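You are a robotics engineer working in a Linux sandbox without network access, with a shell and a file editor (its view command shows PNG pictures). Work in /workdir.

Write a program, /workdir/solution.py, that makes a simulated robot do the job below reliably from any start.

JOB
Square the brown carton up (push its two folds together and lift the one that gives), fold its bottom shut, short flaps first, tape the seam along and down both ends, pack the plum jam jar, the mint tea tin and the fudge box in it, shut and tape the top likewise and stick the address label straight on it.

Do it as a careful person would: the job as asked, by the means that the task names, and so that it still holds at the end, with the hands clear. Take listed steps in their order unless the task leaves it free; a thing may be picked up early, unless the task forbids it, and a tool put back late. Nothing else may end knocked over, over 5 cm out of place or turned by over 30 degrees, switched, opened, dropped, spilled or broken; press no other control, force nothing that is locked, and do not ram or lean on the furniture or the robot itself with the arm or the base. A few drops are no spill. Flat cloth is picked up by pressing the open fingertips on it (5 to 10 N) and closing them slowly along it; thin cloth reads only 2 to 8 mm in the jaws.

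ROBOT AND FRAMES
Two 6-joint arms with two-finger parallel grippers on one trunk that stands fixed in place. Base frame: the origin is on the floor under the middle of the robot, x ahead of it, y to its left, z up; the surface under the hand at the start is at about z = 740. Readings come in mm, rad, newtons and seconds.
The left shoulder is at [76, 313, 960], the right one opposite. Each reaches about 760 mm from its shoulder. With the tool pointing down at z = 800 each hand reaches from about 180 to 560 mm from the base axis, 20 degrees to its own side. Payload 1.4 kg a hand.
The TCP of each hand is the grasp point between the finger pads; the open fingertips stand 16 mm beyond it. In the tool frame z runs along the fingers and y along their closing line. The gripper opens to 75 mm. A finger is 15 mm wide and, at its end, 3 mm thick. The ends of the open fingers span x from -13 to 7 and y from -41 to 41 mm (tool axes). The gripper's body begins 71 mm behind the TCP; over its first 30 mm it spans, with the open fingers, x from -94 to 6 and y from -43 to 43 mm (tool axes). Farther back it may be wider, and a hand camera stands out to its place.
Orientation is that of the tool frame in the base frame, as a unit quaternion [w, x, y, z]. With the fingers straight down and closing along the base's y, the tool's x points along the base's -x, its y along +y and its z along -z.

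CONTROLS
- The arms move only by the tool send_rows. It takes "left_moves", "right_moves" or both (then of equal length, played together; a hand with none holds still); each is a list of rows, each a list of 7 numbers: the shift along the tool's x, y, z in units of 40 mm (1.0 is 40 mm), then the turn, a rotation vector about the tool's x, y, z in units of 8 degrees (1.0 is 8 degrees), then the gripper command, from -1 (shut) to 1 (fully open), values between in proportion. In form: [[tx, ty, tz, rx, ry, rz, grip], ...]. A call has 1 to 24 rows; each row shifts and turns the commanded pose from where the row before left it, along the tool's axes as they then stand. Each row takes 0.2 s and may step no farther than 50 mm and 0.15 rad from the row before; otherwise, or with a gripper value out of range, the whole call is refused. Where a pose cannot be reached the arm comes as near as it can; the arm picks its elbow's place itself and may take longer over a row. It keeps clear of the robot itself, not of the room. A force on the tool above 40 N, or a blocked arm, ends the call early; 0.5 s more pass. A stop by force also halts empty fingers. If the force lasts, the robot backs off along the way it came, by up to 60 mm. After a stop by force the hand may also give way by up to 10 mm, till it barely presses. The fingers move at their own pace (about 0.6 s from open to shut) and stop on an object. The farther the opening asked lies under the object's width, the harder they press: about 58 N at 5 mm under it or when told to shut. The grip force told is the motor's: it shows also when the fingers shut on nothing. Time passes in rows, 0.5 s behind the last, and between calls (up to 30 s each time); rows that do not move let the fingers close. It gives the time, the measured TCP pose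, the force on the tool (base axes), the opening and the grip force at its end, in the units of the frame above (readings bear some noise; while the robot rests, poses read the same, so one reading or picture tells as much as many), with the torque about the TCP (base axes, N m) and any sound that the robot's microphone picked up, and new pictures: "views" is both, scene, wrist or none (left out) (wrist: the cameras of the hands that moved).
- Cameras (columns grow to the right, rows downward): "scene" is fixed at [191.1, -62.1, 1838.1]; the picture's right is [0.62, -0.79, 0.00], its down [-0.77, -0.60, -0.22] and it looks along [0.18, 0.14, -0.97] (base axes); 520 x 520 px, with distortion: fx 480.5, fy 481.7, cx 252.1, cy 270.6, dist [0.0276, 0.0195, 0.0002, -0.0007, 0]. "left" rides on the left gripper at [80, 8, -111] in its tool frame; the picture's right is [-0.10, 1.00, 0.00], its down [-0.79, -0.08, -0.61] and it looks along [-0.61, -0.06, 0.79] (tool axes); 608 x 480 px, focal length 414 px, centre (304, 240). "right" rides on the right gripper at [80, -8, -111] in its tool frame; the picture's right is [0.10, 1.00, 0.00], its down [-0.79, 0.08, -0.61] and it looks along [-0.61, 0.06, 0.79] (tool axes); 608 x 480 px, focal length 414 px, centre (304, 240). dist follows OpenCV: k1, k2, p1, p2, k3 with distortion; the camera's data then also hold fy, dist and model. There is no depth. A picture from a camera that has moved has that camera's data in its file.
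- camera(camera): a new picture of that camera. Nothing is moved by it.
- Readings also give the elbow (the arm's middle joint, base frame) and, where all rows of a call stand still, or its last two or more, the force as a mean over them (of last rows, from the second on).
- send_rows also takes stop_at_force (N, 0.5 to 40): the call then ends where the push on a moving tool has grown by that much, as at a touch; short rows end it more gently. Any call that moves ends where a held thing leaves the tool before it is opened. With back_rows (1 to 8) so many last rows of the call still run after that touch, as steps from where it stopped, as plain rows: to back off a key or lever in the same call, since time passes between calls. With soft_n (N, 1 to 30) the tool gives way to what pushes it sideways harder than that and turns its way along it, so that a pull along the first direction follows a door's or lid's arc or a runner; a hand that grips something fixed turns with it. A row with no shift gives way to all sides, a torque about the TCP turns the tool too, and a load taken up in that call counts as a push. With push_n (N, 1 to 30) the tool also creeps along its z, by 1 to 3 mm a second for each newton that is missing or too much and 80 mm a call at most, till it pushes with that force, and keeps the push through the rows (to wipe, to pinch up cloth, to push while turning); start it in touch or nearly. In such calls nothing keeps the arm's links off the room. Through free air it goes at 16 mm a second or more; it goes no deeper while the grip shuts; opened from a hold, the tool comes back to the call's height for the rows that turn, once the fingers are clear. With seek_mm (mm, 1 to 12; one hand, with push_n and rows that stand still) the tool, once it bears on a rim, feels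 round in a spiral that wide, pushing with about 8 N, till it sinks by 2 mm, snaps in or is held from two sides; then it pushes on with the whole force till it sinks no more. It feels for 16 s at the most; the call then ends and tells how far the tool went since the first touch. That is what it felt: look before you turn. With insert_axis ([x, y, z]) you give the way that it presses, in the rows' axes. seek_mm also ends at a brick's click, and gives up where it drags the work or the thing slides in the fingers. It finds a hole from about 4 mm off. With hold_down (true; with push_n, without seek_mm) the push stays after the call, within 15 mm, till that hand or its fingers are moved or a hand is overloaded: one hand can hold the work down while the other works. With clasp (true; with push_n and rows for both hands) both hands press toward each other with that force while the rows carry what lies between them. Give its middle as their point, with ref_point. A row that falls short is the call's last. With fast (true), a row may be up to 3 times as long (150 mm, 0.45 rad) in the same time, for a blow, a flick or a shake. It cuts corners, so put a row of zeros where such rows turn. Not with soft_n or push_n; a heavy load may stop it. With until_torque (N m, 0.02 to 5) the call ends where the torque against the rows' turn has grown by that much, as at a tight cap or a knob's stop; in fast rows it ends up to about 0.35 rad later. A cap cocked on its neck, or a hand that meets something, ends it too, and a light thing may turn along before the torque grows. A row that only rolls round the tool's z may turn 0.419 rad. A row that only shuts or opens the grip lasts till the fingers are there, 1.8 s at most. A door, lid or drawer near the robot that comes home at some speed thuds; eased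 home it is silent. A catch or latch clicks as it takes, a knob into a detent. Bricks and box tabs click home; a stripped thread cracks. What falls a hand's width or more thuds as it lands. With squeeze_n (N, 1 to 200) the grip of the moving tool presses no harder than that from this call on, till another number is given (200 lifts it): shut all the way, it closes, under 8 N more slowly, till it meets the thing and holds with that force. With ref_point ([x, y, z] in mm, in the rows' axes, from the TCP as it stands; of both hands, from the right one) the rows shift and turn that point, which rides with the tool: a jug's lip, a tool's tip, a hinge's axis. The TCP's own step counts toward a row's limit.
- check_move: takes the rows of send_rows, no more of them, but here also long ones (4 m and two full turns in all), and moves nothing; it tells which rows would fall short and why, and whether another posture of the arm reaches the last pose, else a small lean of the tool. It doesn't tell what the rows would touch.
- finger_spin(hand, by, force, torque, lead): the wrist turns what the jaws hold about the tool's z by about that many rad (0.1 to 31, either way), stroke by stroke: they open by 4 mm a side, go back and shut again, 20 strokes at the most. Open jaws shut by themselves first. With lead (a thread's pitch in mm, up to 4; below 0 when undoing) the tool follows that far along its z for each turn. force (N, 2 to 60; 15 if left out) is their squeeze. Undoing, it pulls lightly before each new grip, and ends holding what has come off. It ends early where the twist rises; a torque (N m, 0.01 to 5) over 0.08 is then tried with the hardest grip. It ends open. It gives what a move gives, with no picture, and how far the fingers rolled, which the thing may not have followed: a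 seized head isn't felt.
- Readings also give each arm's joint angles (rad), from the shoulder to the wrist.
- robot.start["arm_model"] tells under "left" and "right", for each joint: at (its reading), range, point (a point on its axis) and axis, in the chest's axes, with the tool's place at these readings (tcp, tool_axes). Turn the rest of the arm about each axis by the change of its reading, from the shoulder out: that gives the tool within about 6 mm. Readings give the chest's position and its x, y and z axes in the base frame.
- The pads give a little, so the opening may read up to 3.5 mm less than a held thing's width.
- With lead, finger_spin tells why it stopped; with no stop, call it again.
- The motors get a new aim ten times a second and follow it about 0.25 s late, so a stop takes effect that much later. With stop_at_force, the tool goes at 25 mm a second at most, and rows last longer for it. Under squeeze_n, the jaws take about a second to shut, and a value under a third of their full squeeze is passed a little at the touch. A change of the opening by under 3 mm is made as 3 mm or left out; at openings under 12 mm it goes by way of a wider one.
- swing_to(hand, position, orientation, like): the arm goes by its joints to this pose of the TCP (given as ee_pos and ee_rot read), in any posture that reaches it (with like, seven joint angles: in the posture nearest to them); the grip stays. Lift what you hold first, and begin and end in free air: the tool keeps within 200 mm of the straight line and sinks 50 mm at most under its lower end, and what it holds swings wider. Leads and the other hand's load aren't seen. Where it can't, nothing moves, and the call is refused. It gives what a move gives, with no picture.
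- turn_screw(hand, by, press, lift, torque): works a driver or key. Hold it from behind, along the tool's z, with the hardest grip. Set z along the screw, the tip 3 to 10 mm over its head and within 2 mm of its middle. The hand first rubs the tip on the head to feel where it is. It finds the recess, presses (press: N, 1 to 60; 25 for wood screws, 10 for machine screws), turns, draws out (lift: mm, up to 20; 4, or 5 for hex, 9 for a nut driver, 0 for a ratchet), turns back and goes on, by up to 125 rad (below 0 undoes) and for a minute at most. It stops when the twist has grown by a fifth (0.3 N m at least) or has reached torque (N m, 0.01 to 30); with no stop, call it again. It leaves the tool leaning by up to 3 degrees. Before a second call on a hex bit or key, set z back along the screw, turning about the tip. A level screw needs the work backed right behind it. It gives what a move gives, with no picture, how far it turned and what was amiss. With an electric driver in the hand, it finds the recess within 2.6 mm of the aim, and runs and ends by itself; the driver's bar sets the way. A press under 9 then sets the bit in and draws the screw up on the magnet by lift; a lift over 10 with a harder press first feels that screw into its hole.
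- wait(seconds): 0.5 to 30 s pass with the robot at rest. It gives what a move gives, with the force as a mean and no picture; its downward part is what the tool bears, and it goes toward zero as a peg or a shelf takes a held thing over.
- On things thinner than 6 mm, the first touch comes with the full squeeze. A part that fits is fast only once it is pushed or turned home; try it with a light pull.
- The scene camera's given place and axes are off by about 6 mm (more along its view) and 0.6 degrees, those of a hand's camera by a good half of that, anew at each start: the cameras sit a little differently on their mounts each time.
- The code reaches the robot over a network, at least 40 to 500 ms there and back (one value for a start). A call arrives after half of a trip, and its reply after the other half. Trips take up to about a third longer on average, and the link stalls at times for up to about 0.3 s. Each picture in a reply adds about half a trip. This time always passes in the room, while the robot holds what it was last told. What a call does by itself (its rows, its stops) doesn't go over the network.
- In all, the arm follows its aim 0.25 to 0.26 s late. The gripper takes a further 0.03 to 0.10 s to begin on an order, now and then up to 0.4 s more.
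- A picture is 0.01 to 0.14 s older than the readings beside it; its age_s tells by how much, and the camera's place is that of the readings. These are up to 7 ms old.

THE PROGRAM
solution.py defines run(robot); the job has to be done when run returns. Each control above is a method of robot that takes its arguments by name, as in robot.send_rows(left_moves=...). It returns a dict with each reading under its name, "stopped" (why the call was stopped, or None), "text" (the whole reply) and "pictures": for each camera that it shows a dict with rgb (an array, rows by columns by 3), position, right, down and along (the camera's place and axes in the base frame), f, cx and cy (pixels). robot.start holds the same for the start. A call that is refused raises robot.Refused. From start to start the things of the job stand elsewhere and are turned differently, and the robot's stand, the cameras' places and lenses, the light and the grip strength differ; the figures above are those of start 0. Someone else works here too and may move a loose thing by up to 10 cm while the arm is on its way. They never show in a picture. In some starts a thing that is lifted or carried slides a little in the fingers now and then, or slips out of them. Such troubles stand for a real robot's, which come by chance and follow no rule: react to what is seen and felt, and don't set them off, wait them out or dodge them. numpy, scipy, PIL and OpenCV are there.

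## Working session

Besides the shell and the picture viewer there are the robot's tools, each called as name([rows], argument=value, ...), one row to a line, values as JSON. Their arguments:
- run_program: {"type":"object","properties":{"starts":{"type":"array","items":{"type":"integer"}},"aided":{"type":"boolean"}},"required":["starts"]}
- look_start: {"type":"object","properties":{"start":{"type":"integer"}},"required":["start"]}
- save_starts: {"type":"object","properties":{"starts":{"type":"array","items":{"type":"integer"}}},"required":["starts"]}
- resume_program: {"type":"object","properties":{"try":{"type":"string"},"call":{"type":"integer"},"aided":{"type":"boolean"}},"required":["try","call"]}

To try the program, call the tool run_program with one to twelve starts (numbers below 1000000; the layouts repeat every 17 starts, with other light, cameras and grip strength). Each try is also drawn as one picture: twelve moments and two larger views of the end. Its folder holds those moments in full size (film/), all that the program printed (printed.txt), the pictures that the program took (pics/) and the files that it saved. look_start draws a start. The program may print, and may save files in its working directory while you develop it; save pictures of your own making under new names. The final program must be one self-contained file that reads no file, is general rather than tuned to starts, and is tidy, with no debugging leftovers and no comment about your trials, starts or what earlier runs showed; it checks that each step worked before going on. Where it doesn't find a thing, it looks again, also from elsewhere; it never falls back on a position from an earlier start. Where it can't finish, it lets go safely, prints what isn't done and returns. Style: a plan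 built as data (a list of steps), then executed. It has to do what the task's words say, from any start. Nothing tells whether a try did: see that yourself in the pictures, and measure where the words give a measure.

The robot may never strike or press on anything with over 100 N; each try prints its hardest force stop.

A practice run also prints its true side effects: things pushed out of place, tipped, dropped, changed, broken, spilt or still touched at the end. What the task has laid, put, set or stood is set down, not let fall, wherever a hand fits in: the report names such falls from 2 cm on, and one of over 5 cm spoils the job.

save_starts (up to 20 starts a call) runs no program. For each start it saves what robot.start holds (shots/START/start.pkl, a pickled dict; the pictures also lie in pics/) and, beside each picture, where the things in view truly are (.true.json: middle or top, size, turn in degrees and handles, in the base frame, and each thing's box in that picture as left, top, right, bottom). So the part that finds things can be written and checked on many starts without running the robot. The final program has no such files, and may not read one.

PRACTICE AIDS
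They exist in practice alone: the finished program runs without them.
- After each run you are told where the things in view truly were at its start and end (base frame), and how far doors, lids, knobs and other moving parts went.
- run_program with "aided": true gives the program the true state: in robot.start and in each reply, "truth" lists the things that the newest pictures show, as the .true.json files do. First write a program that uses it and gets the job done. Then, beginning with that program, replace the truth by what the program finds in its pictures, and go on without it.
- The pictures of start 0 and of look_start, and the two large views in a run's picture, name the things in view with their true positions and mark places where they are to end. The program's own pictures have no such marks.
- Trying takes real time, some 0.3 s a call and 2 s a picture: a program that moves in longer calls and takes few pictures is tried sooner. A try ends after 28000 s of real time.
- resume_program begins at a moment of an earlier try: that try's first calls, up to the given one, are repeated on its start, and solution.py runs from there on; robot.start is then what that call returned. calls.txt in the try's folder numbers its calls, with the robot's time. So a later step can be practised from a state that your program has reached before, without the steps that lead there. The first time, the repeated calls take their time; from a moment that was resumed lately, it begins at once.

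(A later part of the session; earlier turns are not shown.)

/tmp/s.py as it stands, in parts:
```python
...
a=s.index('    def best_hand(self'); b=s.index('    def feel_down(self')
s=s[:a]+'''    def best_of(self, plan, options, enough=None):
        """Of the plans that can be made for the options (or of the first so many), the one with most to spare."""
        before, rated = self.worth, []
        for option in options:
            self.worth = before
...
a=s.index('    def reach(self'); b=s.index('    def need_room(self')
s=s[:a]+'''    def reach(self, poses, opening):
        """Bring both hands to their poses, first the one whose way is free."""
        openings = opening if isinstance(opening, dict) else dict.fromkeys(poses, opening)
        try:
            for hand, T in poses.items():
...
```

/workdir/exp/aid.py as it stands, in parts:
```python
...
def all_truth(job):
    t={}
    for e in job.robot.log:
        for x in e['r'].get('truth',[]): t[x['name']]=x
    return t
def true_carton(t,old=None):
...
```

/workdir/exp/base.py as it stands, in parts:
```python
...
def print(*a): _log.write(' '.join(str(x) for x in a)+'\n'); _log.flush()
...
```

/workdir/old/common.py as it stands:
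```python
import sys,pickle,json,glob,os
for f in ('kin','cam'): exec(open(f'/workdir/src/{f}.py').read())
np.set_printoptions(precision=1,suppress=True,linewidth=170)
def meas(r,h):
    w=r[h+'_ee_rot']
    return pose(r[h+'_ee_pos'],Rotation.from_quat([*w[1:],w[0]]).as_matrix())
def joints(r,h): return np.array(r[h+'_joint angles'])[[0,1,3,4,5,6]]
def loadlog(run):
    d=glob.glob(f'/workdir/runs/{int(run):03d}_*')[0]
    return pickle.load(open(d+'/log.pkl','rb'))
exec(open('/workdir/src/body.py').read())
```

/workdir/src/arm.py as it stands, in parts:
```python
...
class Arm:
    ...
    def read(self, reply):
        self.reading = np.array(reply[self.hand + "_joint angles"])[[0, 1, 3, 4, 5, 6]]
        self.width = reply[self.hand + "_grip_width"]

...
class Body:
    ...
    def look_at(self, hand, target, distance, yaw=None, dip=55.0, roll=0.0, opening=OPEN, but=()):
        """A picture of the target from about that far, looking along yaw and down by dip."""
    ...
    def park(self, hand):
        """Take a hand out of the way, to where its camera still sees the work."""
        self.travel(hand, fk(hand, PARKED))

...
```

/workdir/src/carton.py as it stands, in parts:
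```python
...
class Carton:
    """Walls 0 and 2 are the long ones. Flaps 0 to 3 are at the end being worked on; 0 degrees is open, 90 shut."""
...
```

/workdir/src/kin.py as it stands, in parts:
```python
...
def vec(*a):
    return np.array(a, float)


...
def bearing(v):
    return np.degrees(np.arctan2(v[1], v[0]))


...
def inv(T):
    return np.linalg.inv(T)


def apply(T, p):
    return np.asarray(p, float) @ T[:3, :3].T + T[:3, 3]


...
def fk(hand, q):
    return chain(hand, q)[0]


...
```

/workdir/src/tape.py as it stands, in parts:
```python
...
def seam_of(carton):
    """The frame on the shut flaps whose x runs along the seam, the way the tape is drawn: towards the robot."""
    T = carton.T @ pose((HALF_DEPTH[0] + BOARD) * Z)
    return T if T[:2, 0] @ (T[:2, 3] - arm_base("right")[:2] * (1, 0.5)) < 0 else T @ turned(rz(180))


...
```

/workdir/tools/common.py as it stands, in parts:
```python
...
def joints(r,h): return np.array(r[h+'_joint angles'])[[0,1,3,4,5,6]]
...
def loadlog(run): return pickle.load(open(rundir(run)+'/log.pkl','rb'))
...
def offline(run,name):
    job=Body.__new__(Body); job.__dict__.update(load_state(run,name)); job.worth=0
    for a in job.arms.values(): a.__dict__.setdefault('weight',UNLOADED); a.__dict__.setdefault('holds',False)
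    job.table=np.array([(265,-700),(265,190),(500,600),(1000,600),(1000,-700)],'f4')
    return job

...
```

View /workdir/runs/077_start10/film.png

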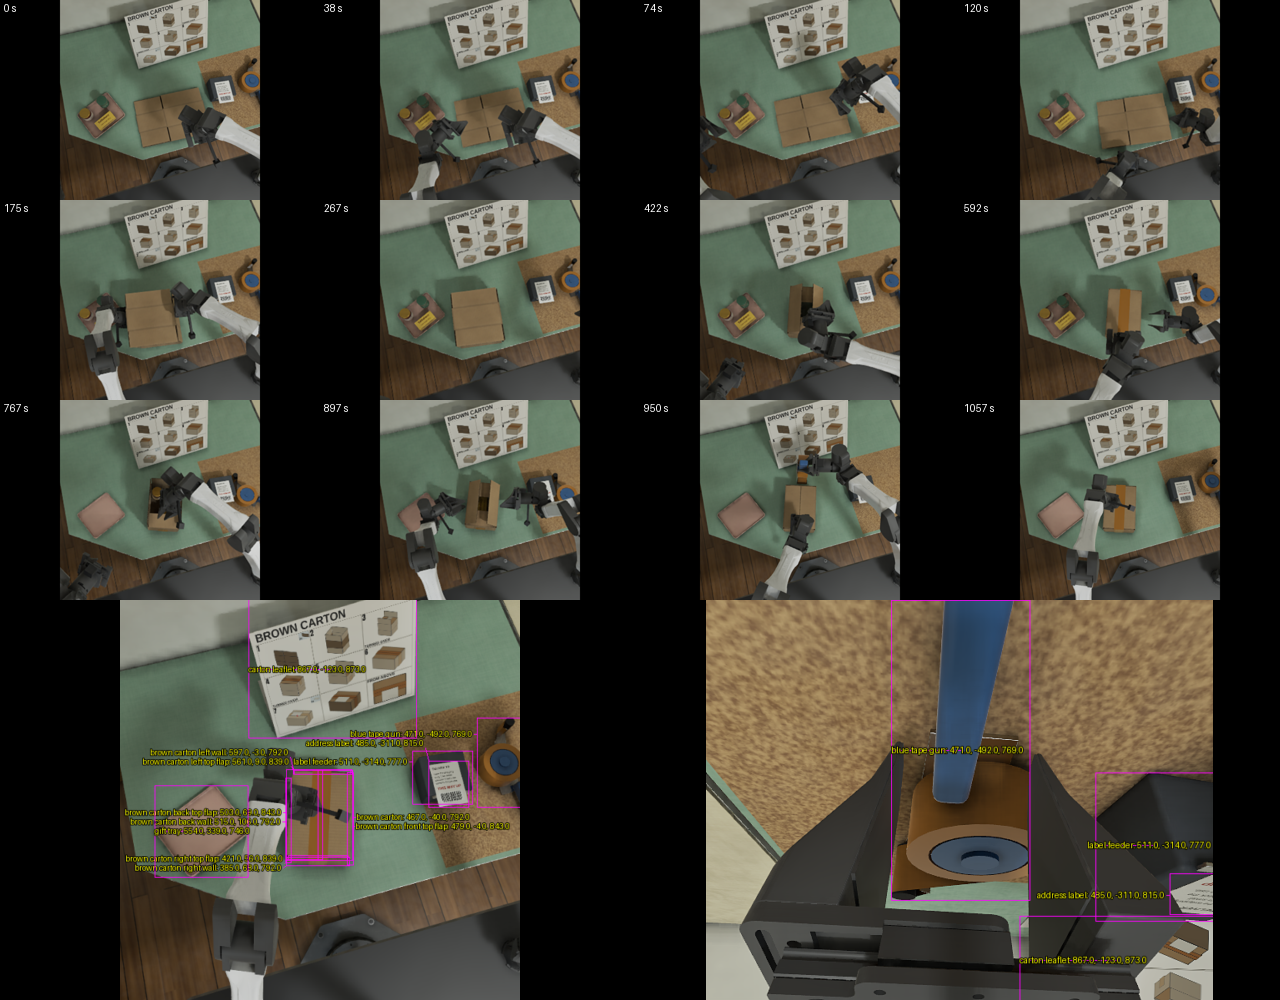

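```bash
cd /workdir; sed -n 17,46p runs/077_start10/trace.txt | cut -c1-150; grep -n "snap\|rip" runs/059_start10/out.txt | head -20
```

```text
522 take_gun:1278 t925 r [ 398.3 -502.7 856.1] F[-0.9 -0.4 1.5] w22
523 travel:654 t929 l [403.3 61.8 956.7] F[ 1.2 -0.6 -1. ] w72
524 tape_seam:1674 t931 l [408. 58.1 935.2] F[-0.1 -0. 0. ] w72
525 tape_seam:1674 t932 l [408.3 58. 920.8] F[-0.1 0. 0.1] w72
526 tape_seam:1674 t933 l [408.2 58.5 910.1] F[ 0.4 -0.3 -0.6] w72
527 tape_seam:1675 t938 l [398.5 61.8 846.3] F[ 3. -1. -15.4] w30
528 travel:654 t944 r [ 619.9 -229.7 1247.9] F[ 0.9 0.4 -0.6] w22
529 travel:654 t947 r [652. 0.7 994.4] F[ 0.8 0.9 -1.2] w22
530 tape_seam:1678 t948 r [647.6 3.5 983.7] F[ 0.4 0.5 -0.4] w22
531 tape_seam:1678 t949 r [639.3 6.1 980. ] F[0.2 0. 0.1] w22
532 tape_seam:1678 t950 r [636.5 7.2 984.7] F[-0.4 -0.3 0. ] w22
534 brace:1671 t951 l [399.5 62. 846.9] F[ 2.5 -0.7 -12.7] w30
535 roll:1666 t955 r [609.2 20.5 984.6] F[-10.4 -1.3 -2.8] w22
536 roll:1666 t960 r [ 620.7 14.3 1038.1] F[ 0.3 1.1 -0.6] w22
537 brace:1671 t961 l [396.7 62.9 845.5] F[ 0. 0.1 -13.2] w30
538 roll:1666 t966 r [ 566.7 32.8 1050.7] F[ 0.4 1.5 -6.7] w22
539 roll:1666 t968 r [ 548.8 37.9 1050.5] F[ 0.2 1.5 -6.3] w22
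540 tape_seam:1687 t971 l [399. 62.3 894.6] F[-0.1 0.3 1.1] w30
541 travel:654 t974 l [ 290.9 311.3 1026.2] F[-0.3 -0.1 0.3] w30
542 roll:1666 t979 r [ 401.5 83.6 1033.2] F[-1.5 0.6 -6.4] w22
543 roll:1666 t982 r [ 316.9 108.4 1008.9] F[-1. 1.8 -6.2] w22
544 travel:654 t987 l [489.6 26.4 901.2] F[ 0.4 -1. -2. ] w0
545 tape_seam:1693 t989 l [487.9 24.1 855.3] F[-0.2 0.2 -0.1] w0
546 brace:1671 t992 l [481.5 28.9 847.4] F[ -1.6 0.4 -11.2] w0
547 roll:1666 t998 r [242.7 133.2 965.5] F[-0.8 -0.5 -0.3] w22
548 roll:1666 t999 r [246.9 133.9 965.6] F[ 3.8 4.1 -1.6] w22
549 roll:1666 t1002 r [249.7 132.5 940.8] F[ 7.6 1.1 -1.9] w22
550 roll:1666 t1007 r [308.1 114.4 984.7] F[ 3. 5.6 -2.3] w22
551 roll:1666 t1008 r [303.2 116.5 989.3] F[ 3.6 6.6 -2.6] w22
552 tape_seam:1698 t1012 l [486.7 25.3 894. ] F[0.2 0.1 0.2] w0
4:  NOTE 276 heard: rip
7:  NOTE 278 heard: rip
12:  NOTE 281 heard: snap
```

```bash
cd /workdir; cat > /tmp/a.py <<'E'
exec(open('/workdir/tools/common.py').read())
exec(open('/workdir/exp/aid.py').read().split('def peek')[0])
job=offline(77,'gun2'); L=loadlog(77); a=job.arms['right']; S=seam_of(job.carton)
for e in L:
    if 'left_joint angles' in e['r']: T=fk('right',joints(e['r'],'right')+a.offset); TL=fk('left',joints(e['r'],'left')+job.arms['left'].offset)
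    if 533<=e['n']<=552:
        t={x['name']:x for x in e['r']['truth']}; c=Carton(*true_carton(t)); g=t.get('blue tape gun'); G=T@job.gun_in_hand
        print(e['n'],'box',apply(inv(S),c.T[:3,3]),'tilt',c.T[:2,2]*57,'L',apply(inv(S),TL[:3,3]),'gun h',apply(inv(G),g['handles'][0]),'c',apply(inv(G),g['centre'])-(93.5,16,0),'w',e['r'].get('right_grip_width'))
E
python3 /tmp/a.py; grep -v "^   [0-9]* T\|gun " runs/059_start10/out.txt | head -30; grep -h "at \[" runs/05[5-8]_start10/out.txt | grep -i "\-50\|\-14" | head
```

```text
533 box [  0.1  -1.1 -54.5] tilt [-0.   0.1] L [101.9  -0.7  15.6] gun h [ 3.8 -2.6  7.3] c [ 4.2 -2.3  6.8] w None
534 box [  0.1  -1.1 -54.5] tilt [-0.   0.1] L [101.2  -0.9  16.1] gun h [ 4.7 -2.8  7.3] c [ 4.2 -2.3  6.8] w 21.8
535 box [  0.1  -1.1 -54.5] tilt [-0.   0.1] L [101.7  -0.7  15.9] gun h [ 3.   1.1 10.1] c [ 2.4  5.2 10. ] w 21.8
536 box [  0.1  -1.1 -54.5] tilt [-0.   0.1] L [101.5  -1.2  15.8] gun h [ 2.2 -4.8  5.8] c [ 2.1 -3.7  3.7] w 21.8
537 box [  0.1  -1.1 -54.5] tilt [-0.   0.1] L [104.   -0.9  14.8] gun h [ 2.2 -4.8  5.8] c [ 2.1 -3.7  3.7] w 21.8
538 box [  0.1  -1.1 -54.5] tilt [-0.   0.1] L [103.7  -0.4  15. ] gun h [ 2.  -3.1  7.5] c [ 0.9 -0.1  6.6] w 21.8
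539 box [  0.1  -1.1 -54.5] tilt [-0.   0.1] L [103.7  -0.4  15. ] gun h [ 1.9 -2.7  7.9] c [1.1 0.5 6.3] w 21.8
540 box [  0.2  -1.2 -54.5] tilt [-0.   0.1] L [101.4  -0.8  63.9] gun h [ 1.1 -2.4  7.7] c [0.2 1.1 6. ] w 21.8
541 box [  0.2  -1.2 -54.5] tilt [-0.   0.1] L [ 281.6 -207.4  196.1] gun h [ 1.3 -1.5  8.4] c [0.2 1.  7.1] w 21.8
542 box [  0.2  -1.2 -54.5] tilt [-0.   0.1] L [ 281.7 -206.7  196.9] gun h [ 3.1 -4.3  7.6] c [ 2.4 -0.2  7.2] w 21.8
543 box [  0.2  -1.2 -54.5] tilt [-0.   0.1] L [ 281.6 -207.1  197.2] gun h [ 2.8 -5.8  7.2] c [ 1.6 -1.7  6. ] w 21.8
544 box [  0.2  -1.2 -54.5] tilt [-0.   0.1] L [ 0.7 -3.3 67.9] gun h [ 2.7 -6.   6.8] c [ 1.7 -1.8  6.5] w 21.8
545 box [  0.2  -1.2 -54.5] tilt [-0.   0.1] L [ 1.9 -0.6 22.1] gun h [ 3.3 -5.4  7. ] c [ 2.1 -1.4  5.9] w 21.8
546 box [  0.2  -1.2 -54.5] tilt [-0.   0.1] L [ 9.1 -3.  14.5] gun h [ 1.9 -6.6  7.2] c [ 1.4 -2.   6. ] w 21.8
547 box [  0.2  -1.2 -54.5] tilt [-0.   0.1] L [ 9.2 -2.7 14.6] gun h [  0.4 -10.5   7.2] c [ 0.8 -7.3  5.3] w 21.8
548 box [  0.2  -1.2 -54.5] tilt [-0.   0.1] L [ 9.2 -2.7 14.6] gun h [  1.3 -11.4   7.3] c [ 0.1 -8.6  5.4] w 21.8
549 box [  0.2  -1.1 -54.5] tilt [-0.   0.1] L [ 8.8 -2.7 14.7] gun h [ -1.5 -10.7   6.6] c [-1.2 -8.3  4.4] w 21.8
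550 box [  0.2  -1.1 -54.5] tilt [-0.   0.1] L [ 8.8 -2.7 14.7] gun h [ 4.5 -7.5  6. ] c [ 5.  -6.   9.2] w 21.8
551 box [  0.2  -1.1 -54.5] tilt [-0.   0.1] L [ 8.8 -2.7 14.7] gun h [ 4.4 -6.2  5.6] c [ 4.9 -5.1  9.4] w 21.8
552 box [  0.2  -1.1 -54.5] tilt [-0.   0.1] L [ 2.9 -1.2 60.8] gun h [ 4.8 -6.4  5.7] c [ 5.3 -5.4  9.6] w 21.8
273 (113, 12.5, 26, 0.6, -3.5) at [110.6   7.3   6.3] st 26 F [ 1.5  0.5 -2.6]
274 (144, 14, 26, 0.5, 0) at [142.9   1.9  14.7] st 26 F [ 0.7  0.3 -0.3]
275 (144, -22, 26, 0, -0.7) at [141.2   6.9 -23.7] st 26 F [ 0.  -0.5 -0.6]
  NOTE 276 heard: rip
276 (131, -22, 26, 0, -0.7) at [134.2  -0.2 -23.1] st 26 F [-0.5 -0.1 -0.8]
277 (131, -24, 26, -5, -1.2) at [132.4   2.4 -23.9] st 26 F [-5.3 -0.4 -1.2]
  NOTE 278 heard: rip
278 (131, -52, 26, -5, -1.8) at [132.8   1.5 -49.3] st 26 F [-5.7 -0.8 -2.2]
== mark down call 279 t 537.2 real 46
280 (131, -54, 42, -5, -1.5) at [132.4  -0.5 -49. ] st 42 F [-6.8 -2.1 -4.1]
  NOTE 281 heard: snap
281 (131, -54, 54, -5, -1.5) at [132.1   7.8 -58.3] st 54 F [-5.7 -1.6 -2.9]
282 (136, -54, 54, 0, -0.5) at [137.9   3.9 -57.3] st 54 F [0.9 1.8 1.7]
283 (155, -50, 54, 0, 0) at [152.7   1.7 -48.2] st 54 F [-0.1 -0.5 -0.8]
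== mark cut call 283 t 545.3 real 63
== mark taped call 292 t 561.7 real 88
278 (128, -50, 42, -1, -1) at [111.  -10.8  -9.6] st 38 F [-0.4 -0.8 -4.9]
280 (128, -50, 28, -1, -1) at [117.8  12.1 -51.9] st 27 F [1.3 0.9 0.3]
277 (129, -14, 26, -2.5, -0.8) at [106.4  13.4   6.5] st 22 F [-0.1 -0.4 -2.5]
285 (150, -50, 54, 0, 0) at [139.6 -23.9  -2.3] st 51 F [ 0. -1. -4.]grep: warning: stray \ before -
```

```bash
cd /workdir; for r in 052 053 054 055 056 057 058; do echo $r; grep -h "heard\|at \[" runs/${r}_start10/out.txt | head -9 | cut -c1-100; done 2>/dev/null | head -70; cat > exp/k4.py <<'E'
RESUME=('77','gunhome')
def main(job):
    job.park('left'); S=seam_of(job.carton); yaw=bearing(-S[:,0])
    job.look_at('right',apply(S,(-113,0,-40)),230,yaw+130,35)
    job.look_at('right',apply(S,(113,0,-40)),230,yaw+50,35)
    job.look_at('right',apply(S,(0,0,0)),280,None,70)
    L=vec(485,-311,815)
    job.look_at('right',L,200,None,70); t=all_truth(job)
    for n in ('address label','label feeder'): print(t[n])
    job.look_at('right',L-(38,0,0),170,-6,15)
    job.look_at('right',L-(38,0,0),170,60,15)
    job.look_at('right',L-(38,0,0),170,-60,15)
E
tools/b exp/k4.py
```

```text
052
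255 (-118, -50, 78, 7, 0) at [-107.2    2.2  -52.9] st 80 F [ 6.4 -0.2 -0. ]
  NOTE 257 heard: rip
257 (-118, -12, 78, 7, 0.7) at [-102.6    5.9  -20.4] st 81 F [ 6.4 -0.3  1.3]
258 (-122, -6, 78, 0.3, 0.5) at [-122.4    2.1    0.1] st 78 F [ 0.2 -1.  -0.6]
260 (-105, 18, 78, 0.5, 0.3) at [-99.4   0.8  19.5] st 78 F [ 0.3 -0.1  0.7]
  NOTE 261 heard: rip
261 (-103, 12.5, 78, 0.3, -6) at [-112.2   12.9   -3.6] st 77 F [ 2.1  0.2 -2.6]
262 (-50, 12.5, 78, 0.8, -6) at [-94.   22.7 -11.2] st 74 F [ 4.9 -0.5 -1.7]
  NOTE 264 heard: snap
053
255 (-118, -50, 78, 7, 0) at [-106.1    1.8  -54.6] st 80 F [ 6.3 -0.   0. ]
  NOTE 256 heard: rip
256 (-118, -14, 78, 7, 0.7) at [-101.     5.4  -22.5] st 81 F [ 6.2 -0.2  1. ]
257 (-122, -8, 78, 0.3, 0.5) at [-121.6    2.5   -2.3] st 78 F [ 0.2 -1.  -0.7]
259 (-92, 17, 78, 0.7, 0.3) at [-81.9   0.8  15.6] st 79 F [0.2 0.1 0.6]
  NOTE 260 heard: rip
260 (-88, 12.5, 78, 1.2, -6) at [-75.2  -0.7  12. ] st 80 F [ 0.4  0.2 -6.6]
  NOTE 262 heard: rip
262 (-50, 12.5, 78, 1.0, -6) at [-42.7   1.8  12.9] st 79 F [ 0.7 -0.2 -6.3]
054
  NOTE 274 heard: rip
274 (100, 12.5, 42, 0.5, 0) at [99.4  1.6 17.5] st 42 F [-0.5 -1.4 -1.5]
  NOTE 275 heard: rip
275 (134, -16, 42, 0, -0.7) at [133.6  -0.4  -7.5] st 42 F [-0.4 -0.7 -1.1]
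278 (122, -20, 42, -6, -0.8) at [126.6  -5.2  -6.1] st 42 F [-9.5 -4.2 -5.4]
279 (122, -50, 42, -6, -0.8) at [123.2 -22.7  -4.7] st 41 F [-10.1  -5.   -7.8]
282 (122, -50, 55, -6, -0.5) at [121.1 -29.7   0.7] st 53 F [-8.9 -5.  -7.6]
  NOTE 283 heard: rip
283 (122, -50, 68, -6, -0.5) at [117.4 -34.1   3.6] st 66 F [-7.9 -4.8 -7.9]
055
  NOTE 272 heard: rip
272 (100, 12.5, 42, 0.5, 0) at [98.5  1.9 16.4] st 42 F [ 0.4 -0.3 -0.4]
273 (136, -16, 42, 0, -0.7) at [131.2   0.9  -7.6] st 42 F [ 0.1 -0.2 -1.4]
276 (128, -16, 42, -1, -0.7) at [118.9   4.6  -8.1] st 41 F [-0.8 -0.8 -1.9]
  NOTE 278 heard: rip
278 (128, -50, 42, -1, -1) at [111.  -10.8  -9.6] st 38 F [-0.4 -0.8 -4.9]
280 (128, -50, 28, -1, -1) at [117.8  12.1 -51.9] st 27 F [1.3 0.9 0.3]
282 (128, -60, 28, -1, -1) at [117.7  12.5 -63.3] st 27 F [1.2 0.6 0.2]
056
  NOTE 272 heard: rip
057
  NOTE 272 heard: rip
272 (100, 12.5, 32, 0.5, 0) at [97.8  2.3 17. ] st 32 F [ 0.3 -0.4 -0.5]
273 (146, -34, 26, 0, -0.7) at [142.2   6.3 -34.2] st 26 F [ 0.1 -0.6 -0.7]
  NOTE 275 heard: snap, rip
275 (120, -34, 26, -6, -0.5) at [124.7   3.9 -32.2] st 26 F [-9.9 -3.8 -2.7]
  NOTE 277 heard: rip
277 (120, -55, 26, -6, -0.8) at [125.3  -2.4 -45.5] st 26 F [-10.1  -3.6  -3.9]
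279 (120, -57, 34, -6, -0.8) at [124.5  -5.7 -42.8] st 33 F [-8.8 -2.9 -4.2]
280 (120, -57, 42, -6, -0.8) at [124.7  -8.1 -44.4] st 42 F [-7.3 -1.1 -3. ]
058
  NOTE 272 heard: rip
272 (100, 12.5, 26, 0.8, -5) at [98.5  8.7  4.6] st 26 F [ 0.5 -0.6 -4.7]
273 (112, 12.5, 26, 0.6, -2.5) at [112.    6.7   7.5] st 26 F [-0.1 -0.8 -2.6]
274 (np.float64(123.25), np.float64(8.825317547305485), 26, np.float64(-0.7303847577293365), np.floa
275 (np.float64(127.82531754730549), np.float64(4.250000000000002), 26, np.float64(-1.86506350946109
276 (np.float64(129.5), np.float64(-1.9999999999999993), 26, np.float64(-2.5), np.float64(-0.6000000
277 (129, -14, 26, -2.5, -0.8) at [106.4  13.4   6.5] st 22 F [-0.1 -0.4 -2.5]
  NOTE 278 heard: rip
278 (129, -26, 26, -2.5, -0.8) at [103.9  10.2   5.2] st 21 F [-0.  -0.4 -3.8]
resume 077_start10 call 579
  File "/workdir/tools/dry", line 27, in main
    def main(job): J.append(job); m(job)
                                  ~^^^^^
  File "solution.py", line 1967, in main
    for n in ('address label','label feeder'): print(t[n])
                                                     ~^^^
KeyError: 'address label'
```

```bash
cd /workdir; ls; cat src/ORDER; wc -l src/*.py exp/*.py; cat exp/k4.py; cat tools/b
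```

```text
__pycache__
exp
old
pics
runs
shots
solution.py
src
start0
tools
src/kin.py src/cam.py src/body.py src/arm.py src/calib.py src/fit.py src/carton.py src/survey.py src/square.py
src/gun.py
src/turn.py
src/flaps.py
src/tape.py
src/pack.py
   313 src/arm.py
   178 src/body.py
   119 src/calib.py
    55 src/cam.py
    47 src/carton.py
    82 src/fit.py
   180 src/flaps.py
    88 src/gun.py
   216 src/kin.py
   100 src/pack.py
   159 src/square.py
    35 src/survey.py
   101 src/tape.py
   125 src/turn.py
    88 exp/aid.py
   121 exp/base.py
    25 exp/c1.py
    72 exp/dev.py
    65 exp/e1.py
    31 exp/e2.py
    20 exp/e3.py
    24 exp/e4.py
    16 exp/e5.py
    12 exp/e6.py
    25 exp/e7.py
    20 exp/e8.py
    17 exp/e9.py
     8 exp/f1.py
    13 exp/g1.py
    19 exp/g2.py
    15 exp/k1.py
    15 exp/k2.py
     8 exp/k3.py
    12 exp/k4.py
    21 exp/p1.py
    14 exp/p2.py
    16 exp/p3.py
    32 exp/q1.py
    23 exp/q2.py
    21 exp/q3.py
    37 exp/q4.py
    35 exp/q5.py
    12 exp/q6.py
     6 exp/q7.py
     3 exp/s1.py
     9 exp/t1.py
     8 exp/t2.py
    12 exp/t3.py
     0 exp/tapeaid.py
    10 exp/u1.py
    18 exp/u2.py
    27 exp/u3.py
  2728 total
RESUME=('77','gunhome')
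def main(job):
    job.park('left'); S=seam_of(job.carton); yaw=bearing(-S[:,0])
    job.look_at('right',apply(S,(-113,0,-40)),230,yaw+130,35)
    job.look_at('right',apply(S,(113,0,-40)),230,yaw+50,35)
    job.look_at('right',apply(S,(0,0,0)),280,None,70)
    L=vec(485,-311,815)
    job.look_at('right',L,200,None,70); t=all_truth(job)
    for n in ('address label','label feeder'): print(t[n])
    job.look_at('right',L-(38,0,0),170,-6,15)
    job.look_at('right',L-(38,0,0),170,60,15)
    job.look_at('right',L-(38,0,0),170,-60,15)
#!/bin/bash
cd /workdir; cat $(cat src/ORDER) exp/dev.py exp/aid.py exp/tapeaid.py $1 > solution.py; python3 tools/dry ${2:-4}
```

```bash
cd /workdir; cat exp/dev.py exp/aid.py; cat tools/common.py
```

```text
# ================================================================ development only
import pickle, json, os, time, traceback
np.set_printoptions(precision=1,suppress=True,linewidth=170)
_log=open('out.txt','w')
def print(*a): _log.write(' '.join(str(x) for x in a)+'\n'); _log.flush()
RESUME=None
_tr=open('trace.txt','w')
class Spy:
    def __init__(s,robot,n): s.robot=robot; s.start=robot.start; s.n=n; s.log=[]; s.Refused=robot.Refused; s.last=robot.start
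    def __getattr__(s,name):
        def f(**kw):
            r=getattr(s.robot,name)(**kw); s.n+=1; s.last=r
            s.log.append(dict(n=s.n,name=name,r={k:v for k,v in r.items() if k!='pictures'}))
            if 'left_joint angles' in r and s.job:
                import sys; fr=sys._getframe(1)
                while fr.f_code.co_name in('call','move','grip','grasp','ease','<dictcomp>'): fr=fr.f_back
                o=f'{s.n} {fr.f_code.co_name}:{fr.f_lineno} t{r["time_s"]:.0f}'
                for h,a in s.job.arms.items():
                    a.read(r)
                    if h+'_moves' in kw or kw.get('hand')==h or name=='wait': o+=f' {h[0]} {apply(a.pose,TOE)} F{a.effort(TOE)} w{a.width:.0f}'
                s.log[-1]['order']={h:(ik(h,a.command),a.heading.copy(),ik(h,a.aim)-a.offset) for h,a in s.job.arms.items()}
                _tr.write(' '.join(o.split())+'\n'); _tr.flush()
            if r.get('stopped'): print('  STOP',s.n,r['stopped'][:150])
            for l in r.get('text','').split('\n')[1:]:
                if ':' not in l[:50] and l.strip() or 'sound' in l or 'heard' in l: print('  NOTE',s.n,l[:150])
            return r
        return f
class _P(pickle.Pickler):
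    def reducer_override(s,o):
        if isinstance(o,type) and globals().get(o.__name__) is o and o.__module__==Spy.__module__: return (_cls,(o.__name__,))
        return NotImplemented
    def persistent_id(s,o): return '_cls' if o is _cls else None
def _cls(n): return globals()[n]
class _U(pickle.Unpickler):
    def persistent_load(s,p): return _cls
def mark(job,name):
    d=dict(job.__dict__); d.pop('robot'); d['_base']=dict(BASE_SHIFT)
    with open(f'state_{name}.pkl','wb') as f: _P(f).dump((job.robot.n,d))
    print('== mark',name,'call',job.robot.n,'t',[e['r']['time_s'] for e in [{'r':{'time_s':0}}]+job.robot.log if 'time_s' in e['r']][-1],'real %.0f'%(time.time()-_t0))
def _rundir(run):
    import glob
    n,_,s=str(run).partition('_')
    return glob.glob(f'/workdir/runs/{int(n):03d}_'+(f'start{s}' if s else '*'))[0]
def load_state(run,name):
    return _U(open(_rundir(run)+f'/state_{name}.pkl','rb')).load()
_t0=time.time()
def show(job,*hs):
    for h in hs or HANDS:
        a=job.arms[h]; print('  ',job.robot.n,h[0],'tip',a.tip,'e',a.pose[:3,3]-a.aim[:3,3],rotvec(a.pose[:3,:3]@a.aim[:3,:3].T),'F',a.effort(),'w',a.width)
def truth(job,cam='scene'):
    return {t['name']:t for t in job.call('camera',camera=cam).get('truth',[])}
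def angles(t):
    o=[]
    for n,e in t.items():
        if n=='brown carton': o.append('C%s y%s t%s'%([int(x) for x in e['centre']],e['yaw'],e['tilt']))
        elif n.startswith('brown carton') and 'now' in e and (abs(e['now'])>3 or 'wall' in n) and n[13:]!='back wall': o.append(''.join(w[0] for w in n.split()[2:])+'=%d'%e['now'])
    print('     A',' '.join(sorted(o)))
def run(robot):
    job=JOB(robot); job.robot=Spy(robot,0); job.robot.job=job
    if RESUME:
        job.robot.n,d=load_state(*RESUME); job.__dict__.update(d); BASE_SHIFT.update(d['_base'])
        for a in job.arms.values(): a.__dict__.setdefault('weight',UNLOADED); a.__dict__.setdefault('holds',False)
    try: main(job)
    except Exception: print(traceback.format_exc()[-900:])
    finally: pickle.dump(job.robot.log,open('log.pkl','wb'))
JOB=Body
def step(f,job,*a):
    try: return f(job,*a)
    except Failed as e:
        if not globals().get('DRY'): raise
        print('# dry',f.__name__,e)

# ---- truth stand-ins
def all_truth(job):
    t={}
    for e in job.robot.log:
        for x in e['r'].get('truth',[]): t[x['name']]=x
    return t
def true_carton(t,old=None):
    W=['front','right','back','left']; fl=np.zeros(8) if old is None else old[1].copy(); sh=2.0 if old is None else old[0]; A=[];B=[]
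    for n,e in t.items():
        w=n.split()[2:]
        if not n.startswith('brown carton') or 'now' not in e: continue
        if w[1]=='wall': sh=180-e['now'] if w[0]=='back' else e['now']
        else: fl[W.index(w[0])+4*(w[1]=='top')]=e['now']
    S=Carton(np.eye(4),sh,fl).shapes()
    for n,e in t.items():
        w=n.split()[2:]
        if not n.startswith('brown carton') or w==['inside']: continue
        k=0 if not w else W.index(w[0])+{'wall':0,'bottom':4,'top':8}[w[1]]
        A.append(S[k].T[:3,3]); B.append(e['centre'])
        if 'axis' in e and k>3: A.append(Carton(np.eye(4),sh,fl).frames()[k,:3,3]); B.append(e['pivot'])
    A,B=np.array(A),np.array(B,float); R=Rotation.align_vectors(B-B.mean(0),A-A.mean(0))[0].as_matrix()
    return pose(B.mean(0)-R@A.mean(0),R),sh,fl
def peek(job,cams=('scene',),say=True):
    if globals().get('DRY'): return job.carton
    t={}
    for c in cams: t.update(truth(job,c))
    T,sh,fl=true_carton(t,getattr(job,'_tc',None)); job._tc=(sh,fl)
    if T[2,2]<-0.7: T,sh,fl=T@turned(rx(180)),180-sh,fl[[6,5,4,7,2,1,0,3]]
    if say: print('  ',job.robot.n,'T',T[:3,3],'z',(T[:3,2]*100).round(),'x',(T[:3,0]*100).round(),'sh',sh,'fl',fl.astype(int))
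    return Carton(T,sh,fl)
def true_things(job):
    t={x['name']:x for x in job.robot.start['truth']}; t.update(all_truth(job))
    F=lambda n:flat(*t[n]['centre'][:2],t[n]['yaw'])
    job.things.pop('unexplored',None)
    job.things['feeder']=[standing(F('label feeder'),(120,118,75)),standing(F('address label'),(76,114,8),810)]
    job.things['tray']=[standing(F('gift tray'),(200,170,12))]
    for n in ('plum jam jar','mint tea tin','fudge box'): job.things[n]=[standing(F(n),t[n]['size'],744)]
    job.things['gun']=[standing(F('blue tape gun'),(307,125,58))]
    P=job.points; P=P[(P[:,2]>830)&(P[:,2]<1010)&(P[:,0]<900)&(np.abs(P[:,1])<500)&(P[:,0]>560)]
    best=max((np.linalg.lstsq(np.c_[P[k,1:],np.ones(3)],P[k,0],rcond=None)[0] for k in job.rng.integers(len(P),size=(200,3))),key=lambda c:np.sum(np.abs(np.c_[P[:,1:],np.ones(len(P))]@c-P[:,0])<3))
    P=P[np.abs(np.c_[P[:,1:],np.ones(len(P))]@best-P[:,0])<3]
    R=axes_zx(vec(1,-best[0],-best[1]),-Z); c=P.mean(0); y=P@R[:,1]; c=c+R[:,1]*((y.min()+y.max())/2-c@R[:,1]); c=c+R[:,0]*(872-c[2])/R[2,0]
    job.things['leaflet']=[Box(pose(c+R[:,2]*40,R),(310,460,80))]
    print('leaflet',c,R[:,2]*100,np.ptp(y)); job.t0=t
def see(job,*a,dry=None):
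    job.carton=dry if dry and globals().get('DRY') else peek(job,*a); job.things['carton']=job.carton.shapes()
def watch(job): peek(job)
Body.watch=watch
def true_gun(job,cam='right'):
    if globals().get('DRY'): return job.gun
    t=truth(job,cam).get('blue tape gun'); print('   gun',t and {k:v for k,v in t.items() if k not in('name','size')})
    return t and vec(*t['handles'][0][:2],t['yaw'])
TABLE10=np.array([(265,-700),(265,190),(500,600),(1000,600),(1000,-700)],'f4')
DRY_=lambda: globals().get('DRY')
def gunshow(job):
    a=job.arms['right']; G=a.pose@inv(TAPING_GRASP); print('  ',job.robot.n,'h',G[:3,3],'c',apply(G,(93.5,16,0)),'r',apply(G,ROLLER),'F',a.effort(apply(inv(TAPING_GRASP),ROLLER)),'trim',a.trim*57,'W %.1f'%a.weight[0]); return G
def after(job,dry): see(job,('scene','left','right'),dry=dry)
def relshow(job,hand,k,opening):
    if DRY_(): return
    c=peek(job,say=False); a=job.arms[hand]; E=apply(a.pose,finger_edges(opening)[0]); W=c.frames()[k]
    P=apply(inv(c.frames()[4+k]),E); toe=P[E[:,2].argmin()]
    print('   fl %.0f sh %.1f box'%(c.flaps[k],c.shear),apply(inv(job.carton.frames()[k]),W[:3,3])[:2],'toe',toe[1:],'F',a.effort(TOE)@W[:3,:3],'tilt %.1f'%np.degrees(np.arccos(c.T[2,2])),'legs',c.flaps[[4,6]],'w',a.width,[e['r'][hand+'_grip_force'] for e in job.robot.log if 'left_grip_force' in e['r']][-1])
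def expect(job,carton): job.carton=carton; job.things['carton']=carton.shapes()
Body.expect=expect
_peek=peek
def peek(job,cams=('scene',),say=True):
    c=_peek(job,cams,say)
    if c.T[2,2]>0.9 and c.T[0,0]<0: c=Carton(c.T@turned(rz(180)),c.shear,c.flaps[[2,3,0,1,6,7,4,5]])
    return c
def true_goods(job,cams=('scene','left')):
    t=dict(job.t0)
    if not DRY_():
        for c in cams: t.update(truth(job,c))
        t.update(all_truth(job))
    for g in job.goods:
        if DRY_() and g.T is not None: continue
        e=t[g.name]; g.T=flat(*e['centre'][:2],e['yaw'],e['centre'][2]-g.size[2]/2); job.things[g.name]=[g.shape(g.T)]
        print('    ',g.name,apply(inv(job.carton.T),e['centre']),'z',e['centre'][2],'yaw %.0f'%wrap(e['yaw']-bearing(job.carton.T[:,0]),180),'tilt',e.get('tilt'))
def goodshow(job,g):
    if DRY_(): return
    c=peek(job,('scene',),say=False); e=all_truth(job)[g.name]
    print('      ',c.T[:2,3],c.flaps[:4],'F',job.arms['left'].effort(),apply(inv(c.T),e['centre'])[:2],'foot',e['centre'][2]-g.size[2]/2,'tilt',e.get('tilt'),'toe',apply(inv(c.T),apply(job.arms['left'].pose,TOE)))
def true_gun_in_hand(job):
    if DRY_(): return
    t=truth(job,'scene').get('blue tape gun') or truth(job,'right').get('blue tape gun'); G=job.arms['right'].pose@job.gun_in_hand
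    h,c=apply(inv(G),t['handles'][0][:3]),apply(inv(G),t['centre'])-(93.5,16,0); d=c+(c-h)*1.4
    print('   gun off handle',h,'centre',c,'roller',d); job.gun_in_hand=job.gun_in_hand@pose(d*(0.7,0.7,0.8))
import sys,pickle,json,glob,os,time
_src=''.join(open('/workdir/'+f).read() for f in open('/workdir/src/ORDER').read().split())
exec(_src)
np.set_printoptions(precision=1,suppress=True,linewidth=170)
def meas(r,h):
    w=r[h+'_ee_rot']
    return pose(r[h+'_ee_pos'],Rotation.from_quat([*w[1:],w[0]]).as_matrix())
def joints(r,h): return np.array(r[h+'_joint angles'])[[0,1,3,4,5,6]]
def rundir(run):
    run=str(run); n,_,s=run.partition('_')
    return glob.glob(f'/workdir/runs/{int(n):03d}_'+(f'start{s}' if s else '*'))[0]
def loadlog(run): return pickle.load(open(rundir(run)+'/log.pkl','rb'))
def _cls(n): return globals()[n]
class _U(pickle.Unpickler):
    def persistent_load(s,p): return _cls
def load_state(run,name):
    d=_U(open(rundir(run)+f'/state_{name}.pkl','rb')).load()[1]
    BASE_SHIFT.update(d.get('_base',{h:np.zeros(3) for h in HANDS}))
    for v in d.get('views',[]):
        if not hasattr(v,'held'): v.held=inv(fk(v.hand,v.reading))@v.told; v.covers=[]
    return d
TRUTH=pickle.load(open('/workdir/tools/truth.pkl','rb'))
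def offline(run,name):
    job=Body.__new__(Body); job.__dict__.update(load_state(run,name)); job.worth=0
    for a in job.arms.values(): a.__dict__.setdefault('weight',UNLOADED); a.__dict__.setdefault('holds',False)
    job.table=np.array([(265,-700),(265,190),(500,600),(1000,600),(1000,-700)],'f4')
    return job

def pic_view(job,path):
    from PIL import Image
    j=json.load(open(path[:-4]+'.json')); j['rgb']=np.array(Image.open(path).convert('RGB')); v=View(j); h=path[:-4].split('_')[-1]
    if h=='scene': return v
    a=job.arms[h]; v.hand=h; v.held=[w.held for w in job.views if w.hand==h][0]; v.opening=OPEN
    v.reading=ik(h,shifted(v.T@inv(v.held),BASE_SHIFT[h])); v.T=fk(h,v.reading+a.offset)@v.held@a.mount
    return v
def draw(im,v,segs,col=(255,0,0),S=1):
    for a,b in np.reshape(segs,(-1,2,3)):
        P=np.linspace(a,b,6); ok=apply(inv(v.T),P)[:,2]>20
        if ok.sum()>1: cv2.polylines(im,[(((v.project(P[ok])+.5)*S-.5)*16).astype(np.int32)],False,col,1,cv2.LINE_AA,4)
    return im
def box_edges(b):
    c=apply(b.T,grid((-1,1),(-1,1),(-1,1)).T*b.half)
    return np.array([(c[i],c[j]) for i in range(8) for j in range(i) if bin(i^j).count('1')==1])
```

```bash
cd /workdir; tools/b exp/k4.py no 2>&1 | tail -5; tail -15 solution.py
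```

```text
    t=truth(job,'scene').get('blue tape gun') or truth(job,'right').get('blue tape gun'); G=job.arms['right'].pose@job.gun_in_hand
    h,c=apply(inv(G),t['handles'][0][:3]),apply(inv(G),t['centre'])-(93.5,16,0); d=c+(c-h)*1.4
    print('   gun off handle',h,'centre',c,'roller',d); job.gun_in_hand=job.gun_in_hand@pose(d*(0.7,0.7,0.8))
RESUME=('77','gunhome')
def main(job):
    job.park('left'); S=seam_of(job.carton); yaw=bearing(-S[:,0])
    job.look_at('right',apply(S,(-113,0,-40)),230,yaw+130,35)
    job.look_at('right',apply(S,(113,0,-40)),230,yaw+50,35)
    job.look_at('right',apply(S,(0,0,0)),280,None,70)
    L=vec(485,-311,815)
    job.look_at('right',L,200,None,70); t=all_truth(job)
    for n in ('address label','label feeder'): print(t[n])
    job.look_at('right',L-(38,0,0),170,-6,15)
    job.look_at('right',L-(38,0,0),170,60,15)
    job.look_at('right',L-(38,0,0),170,-60,15)
```

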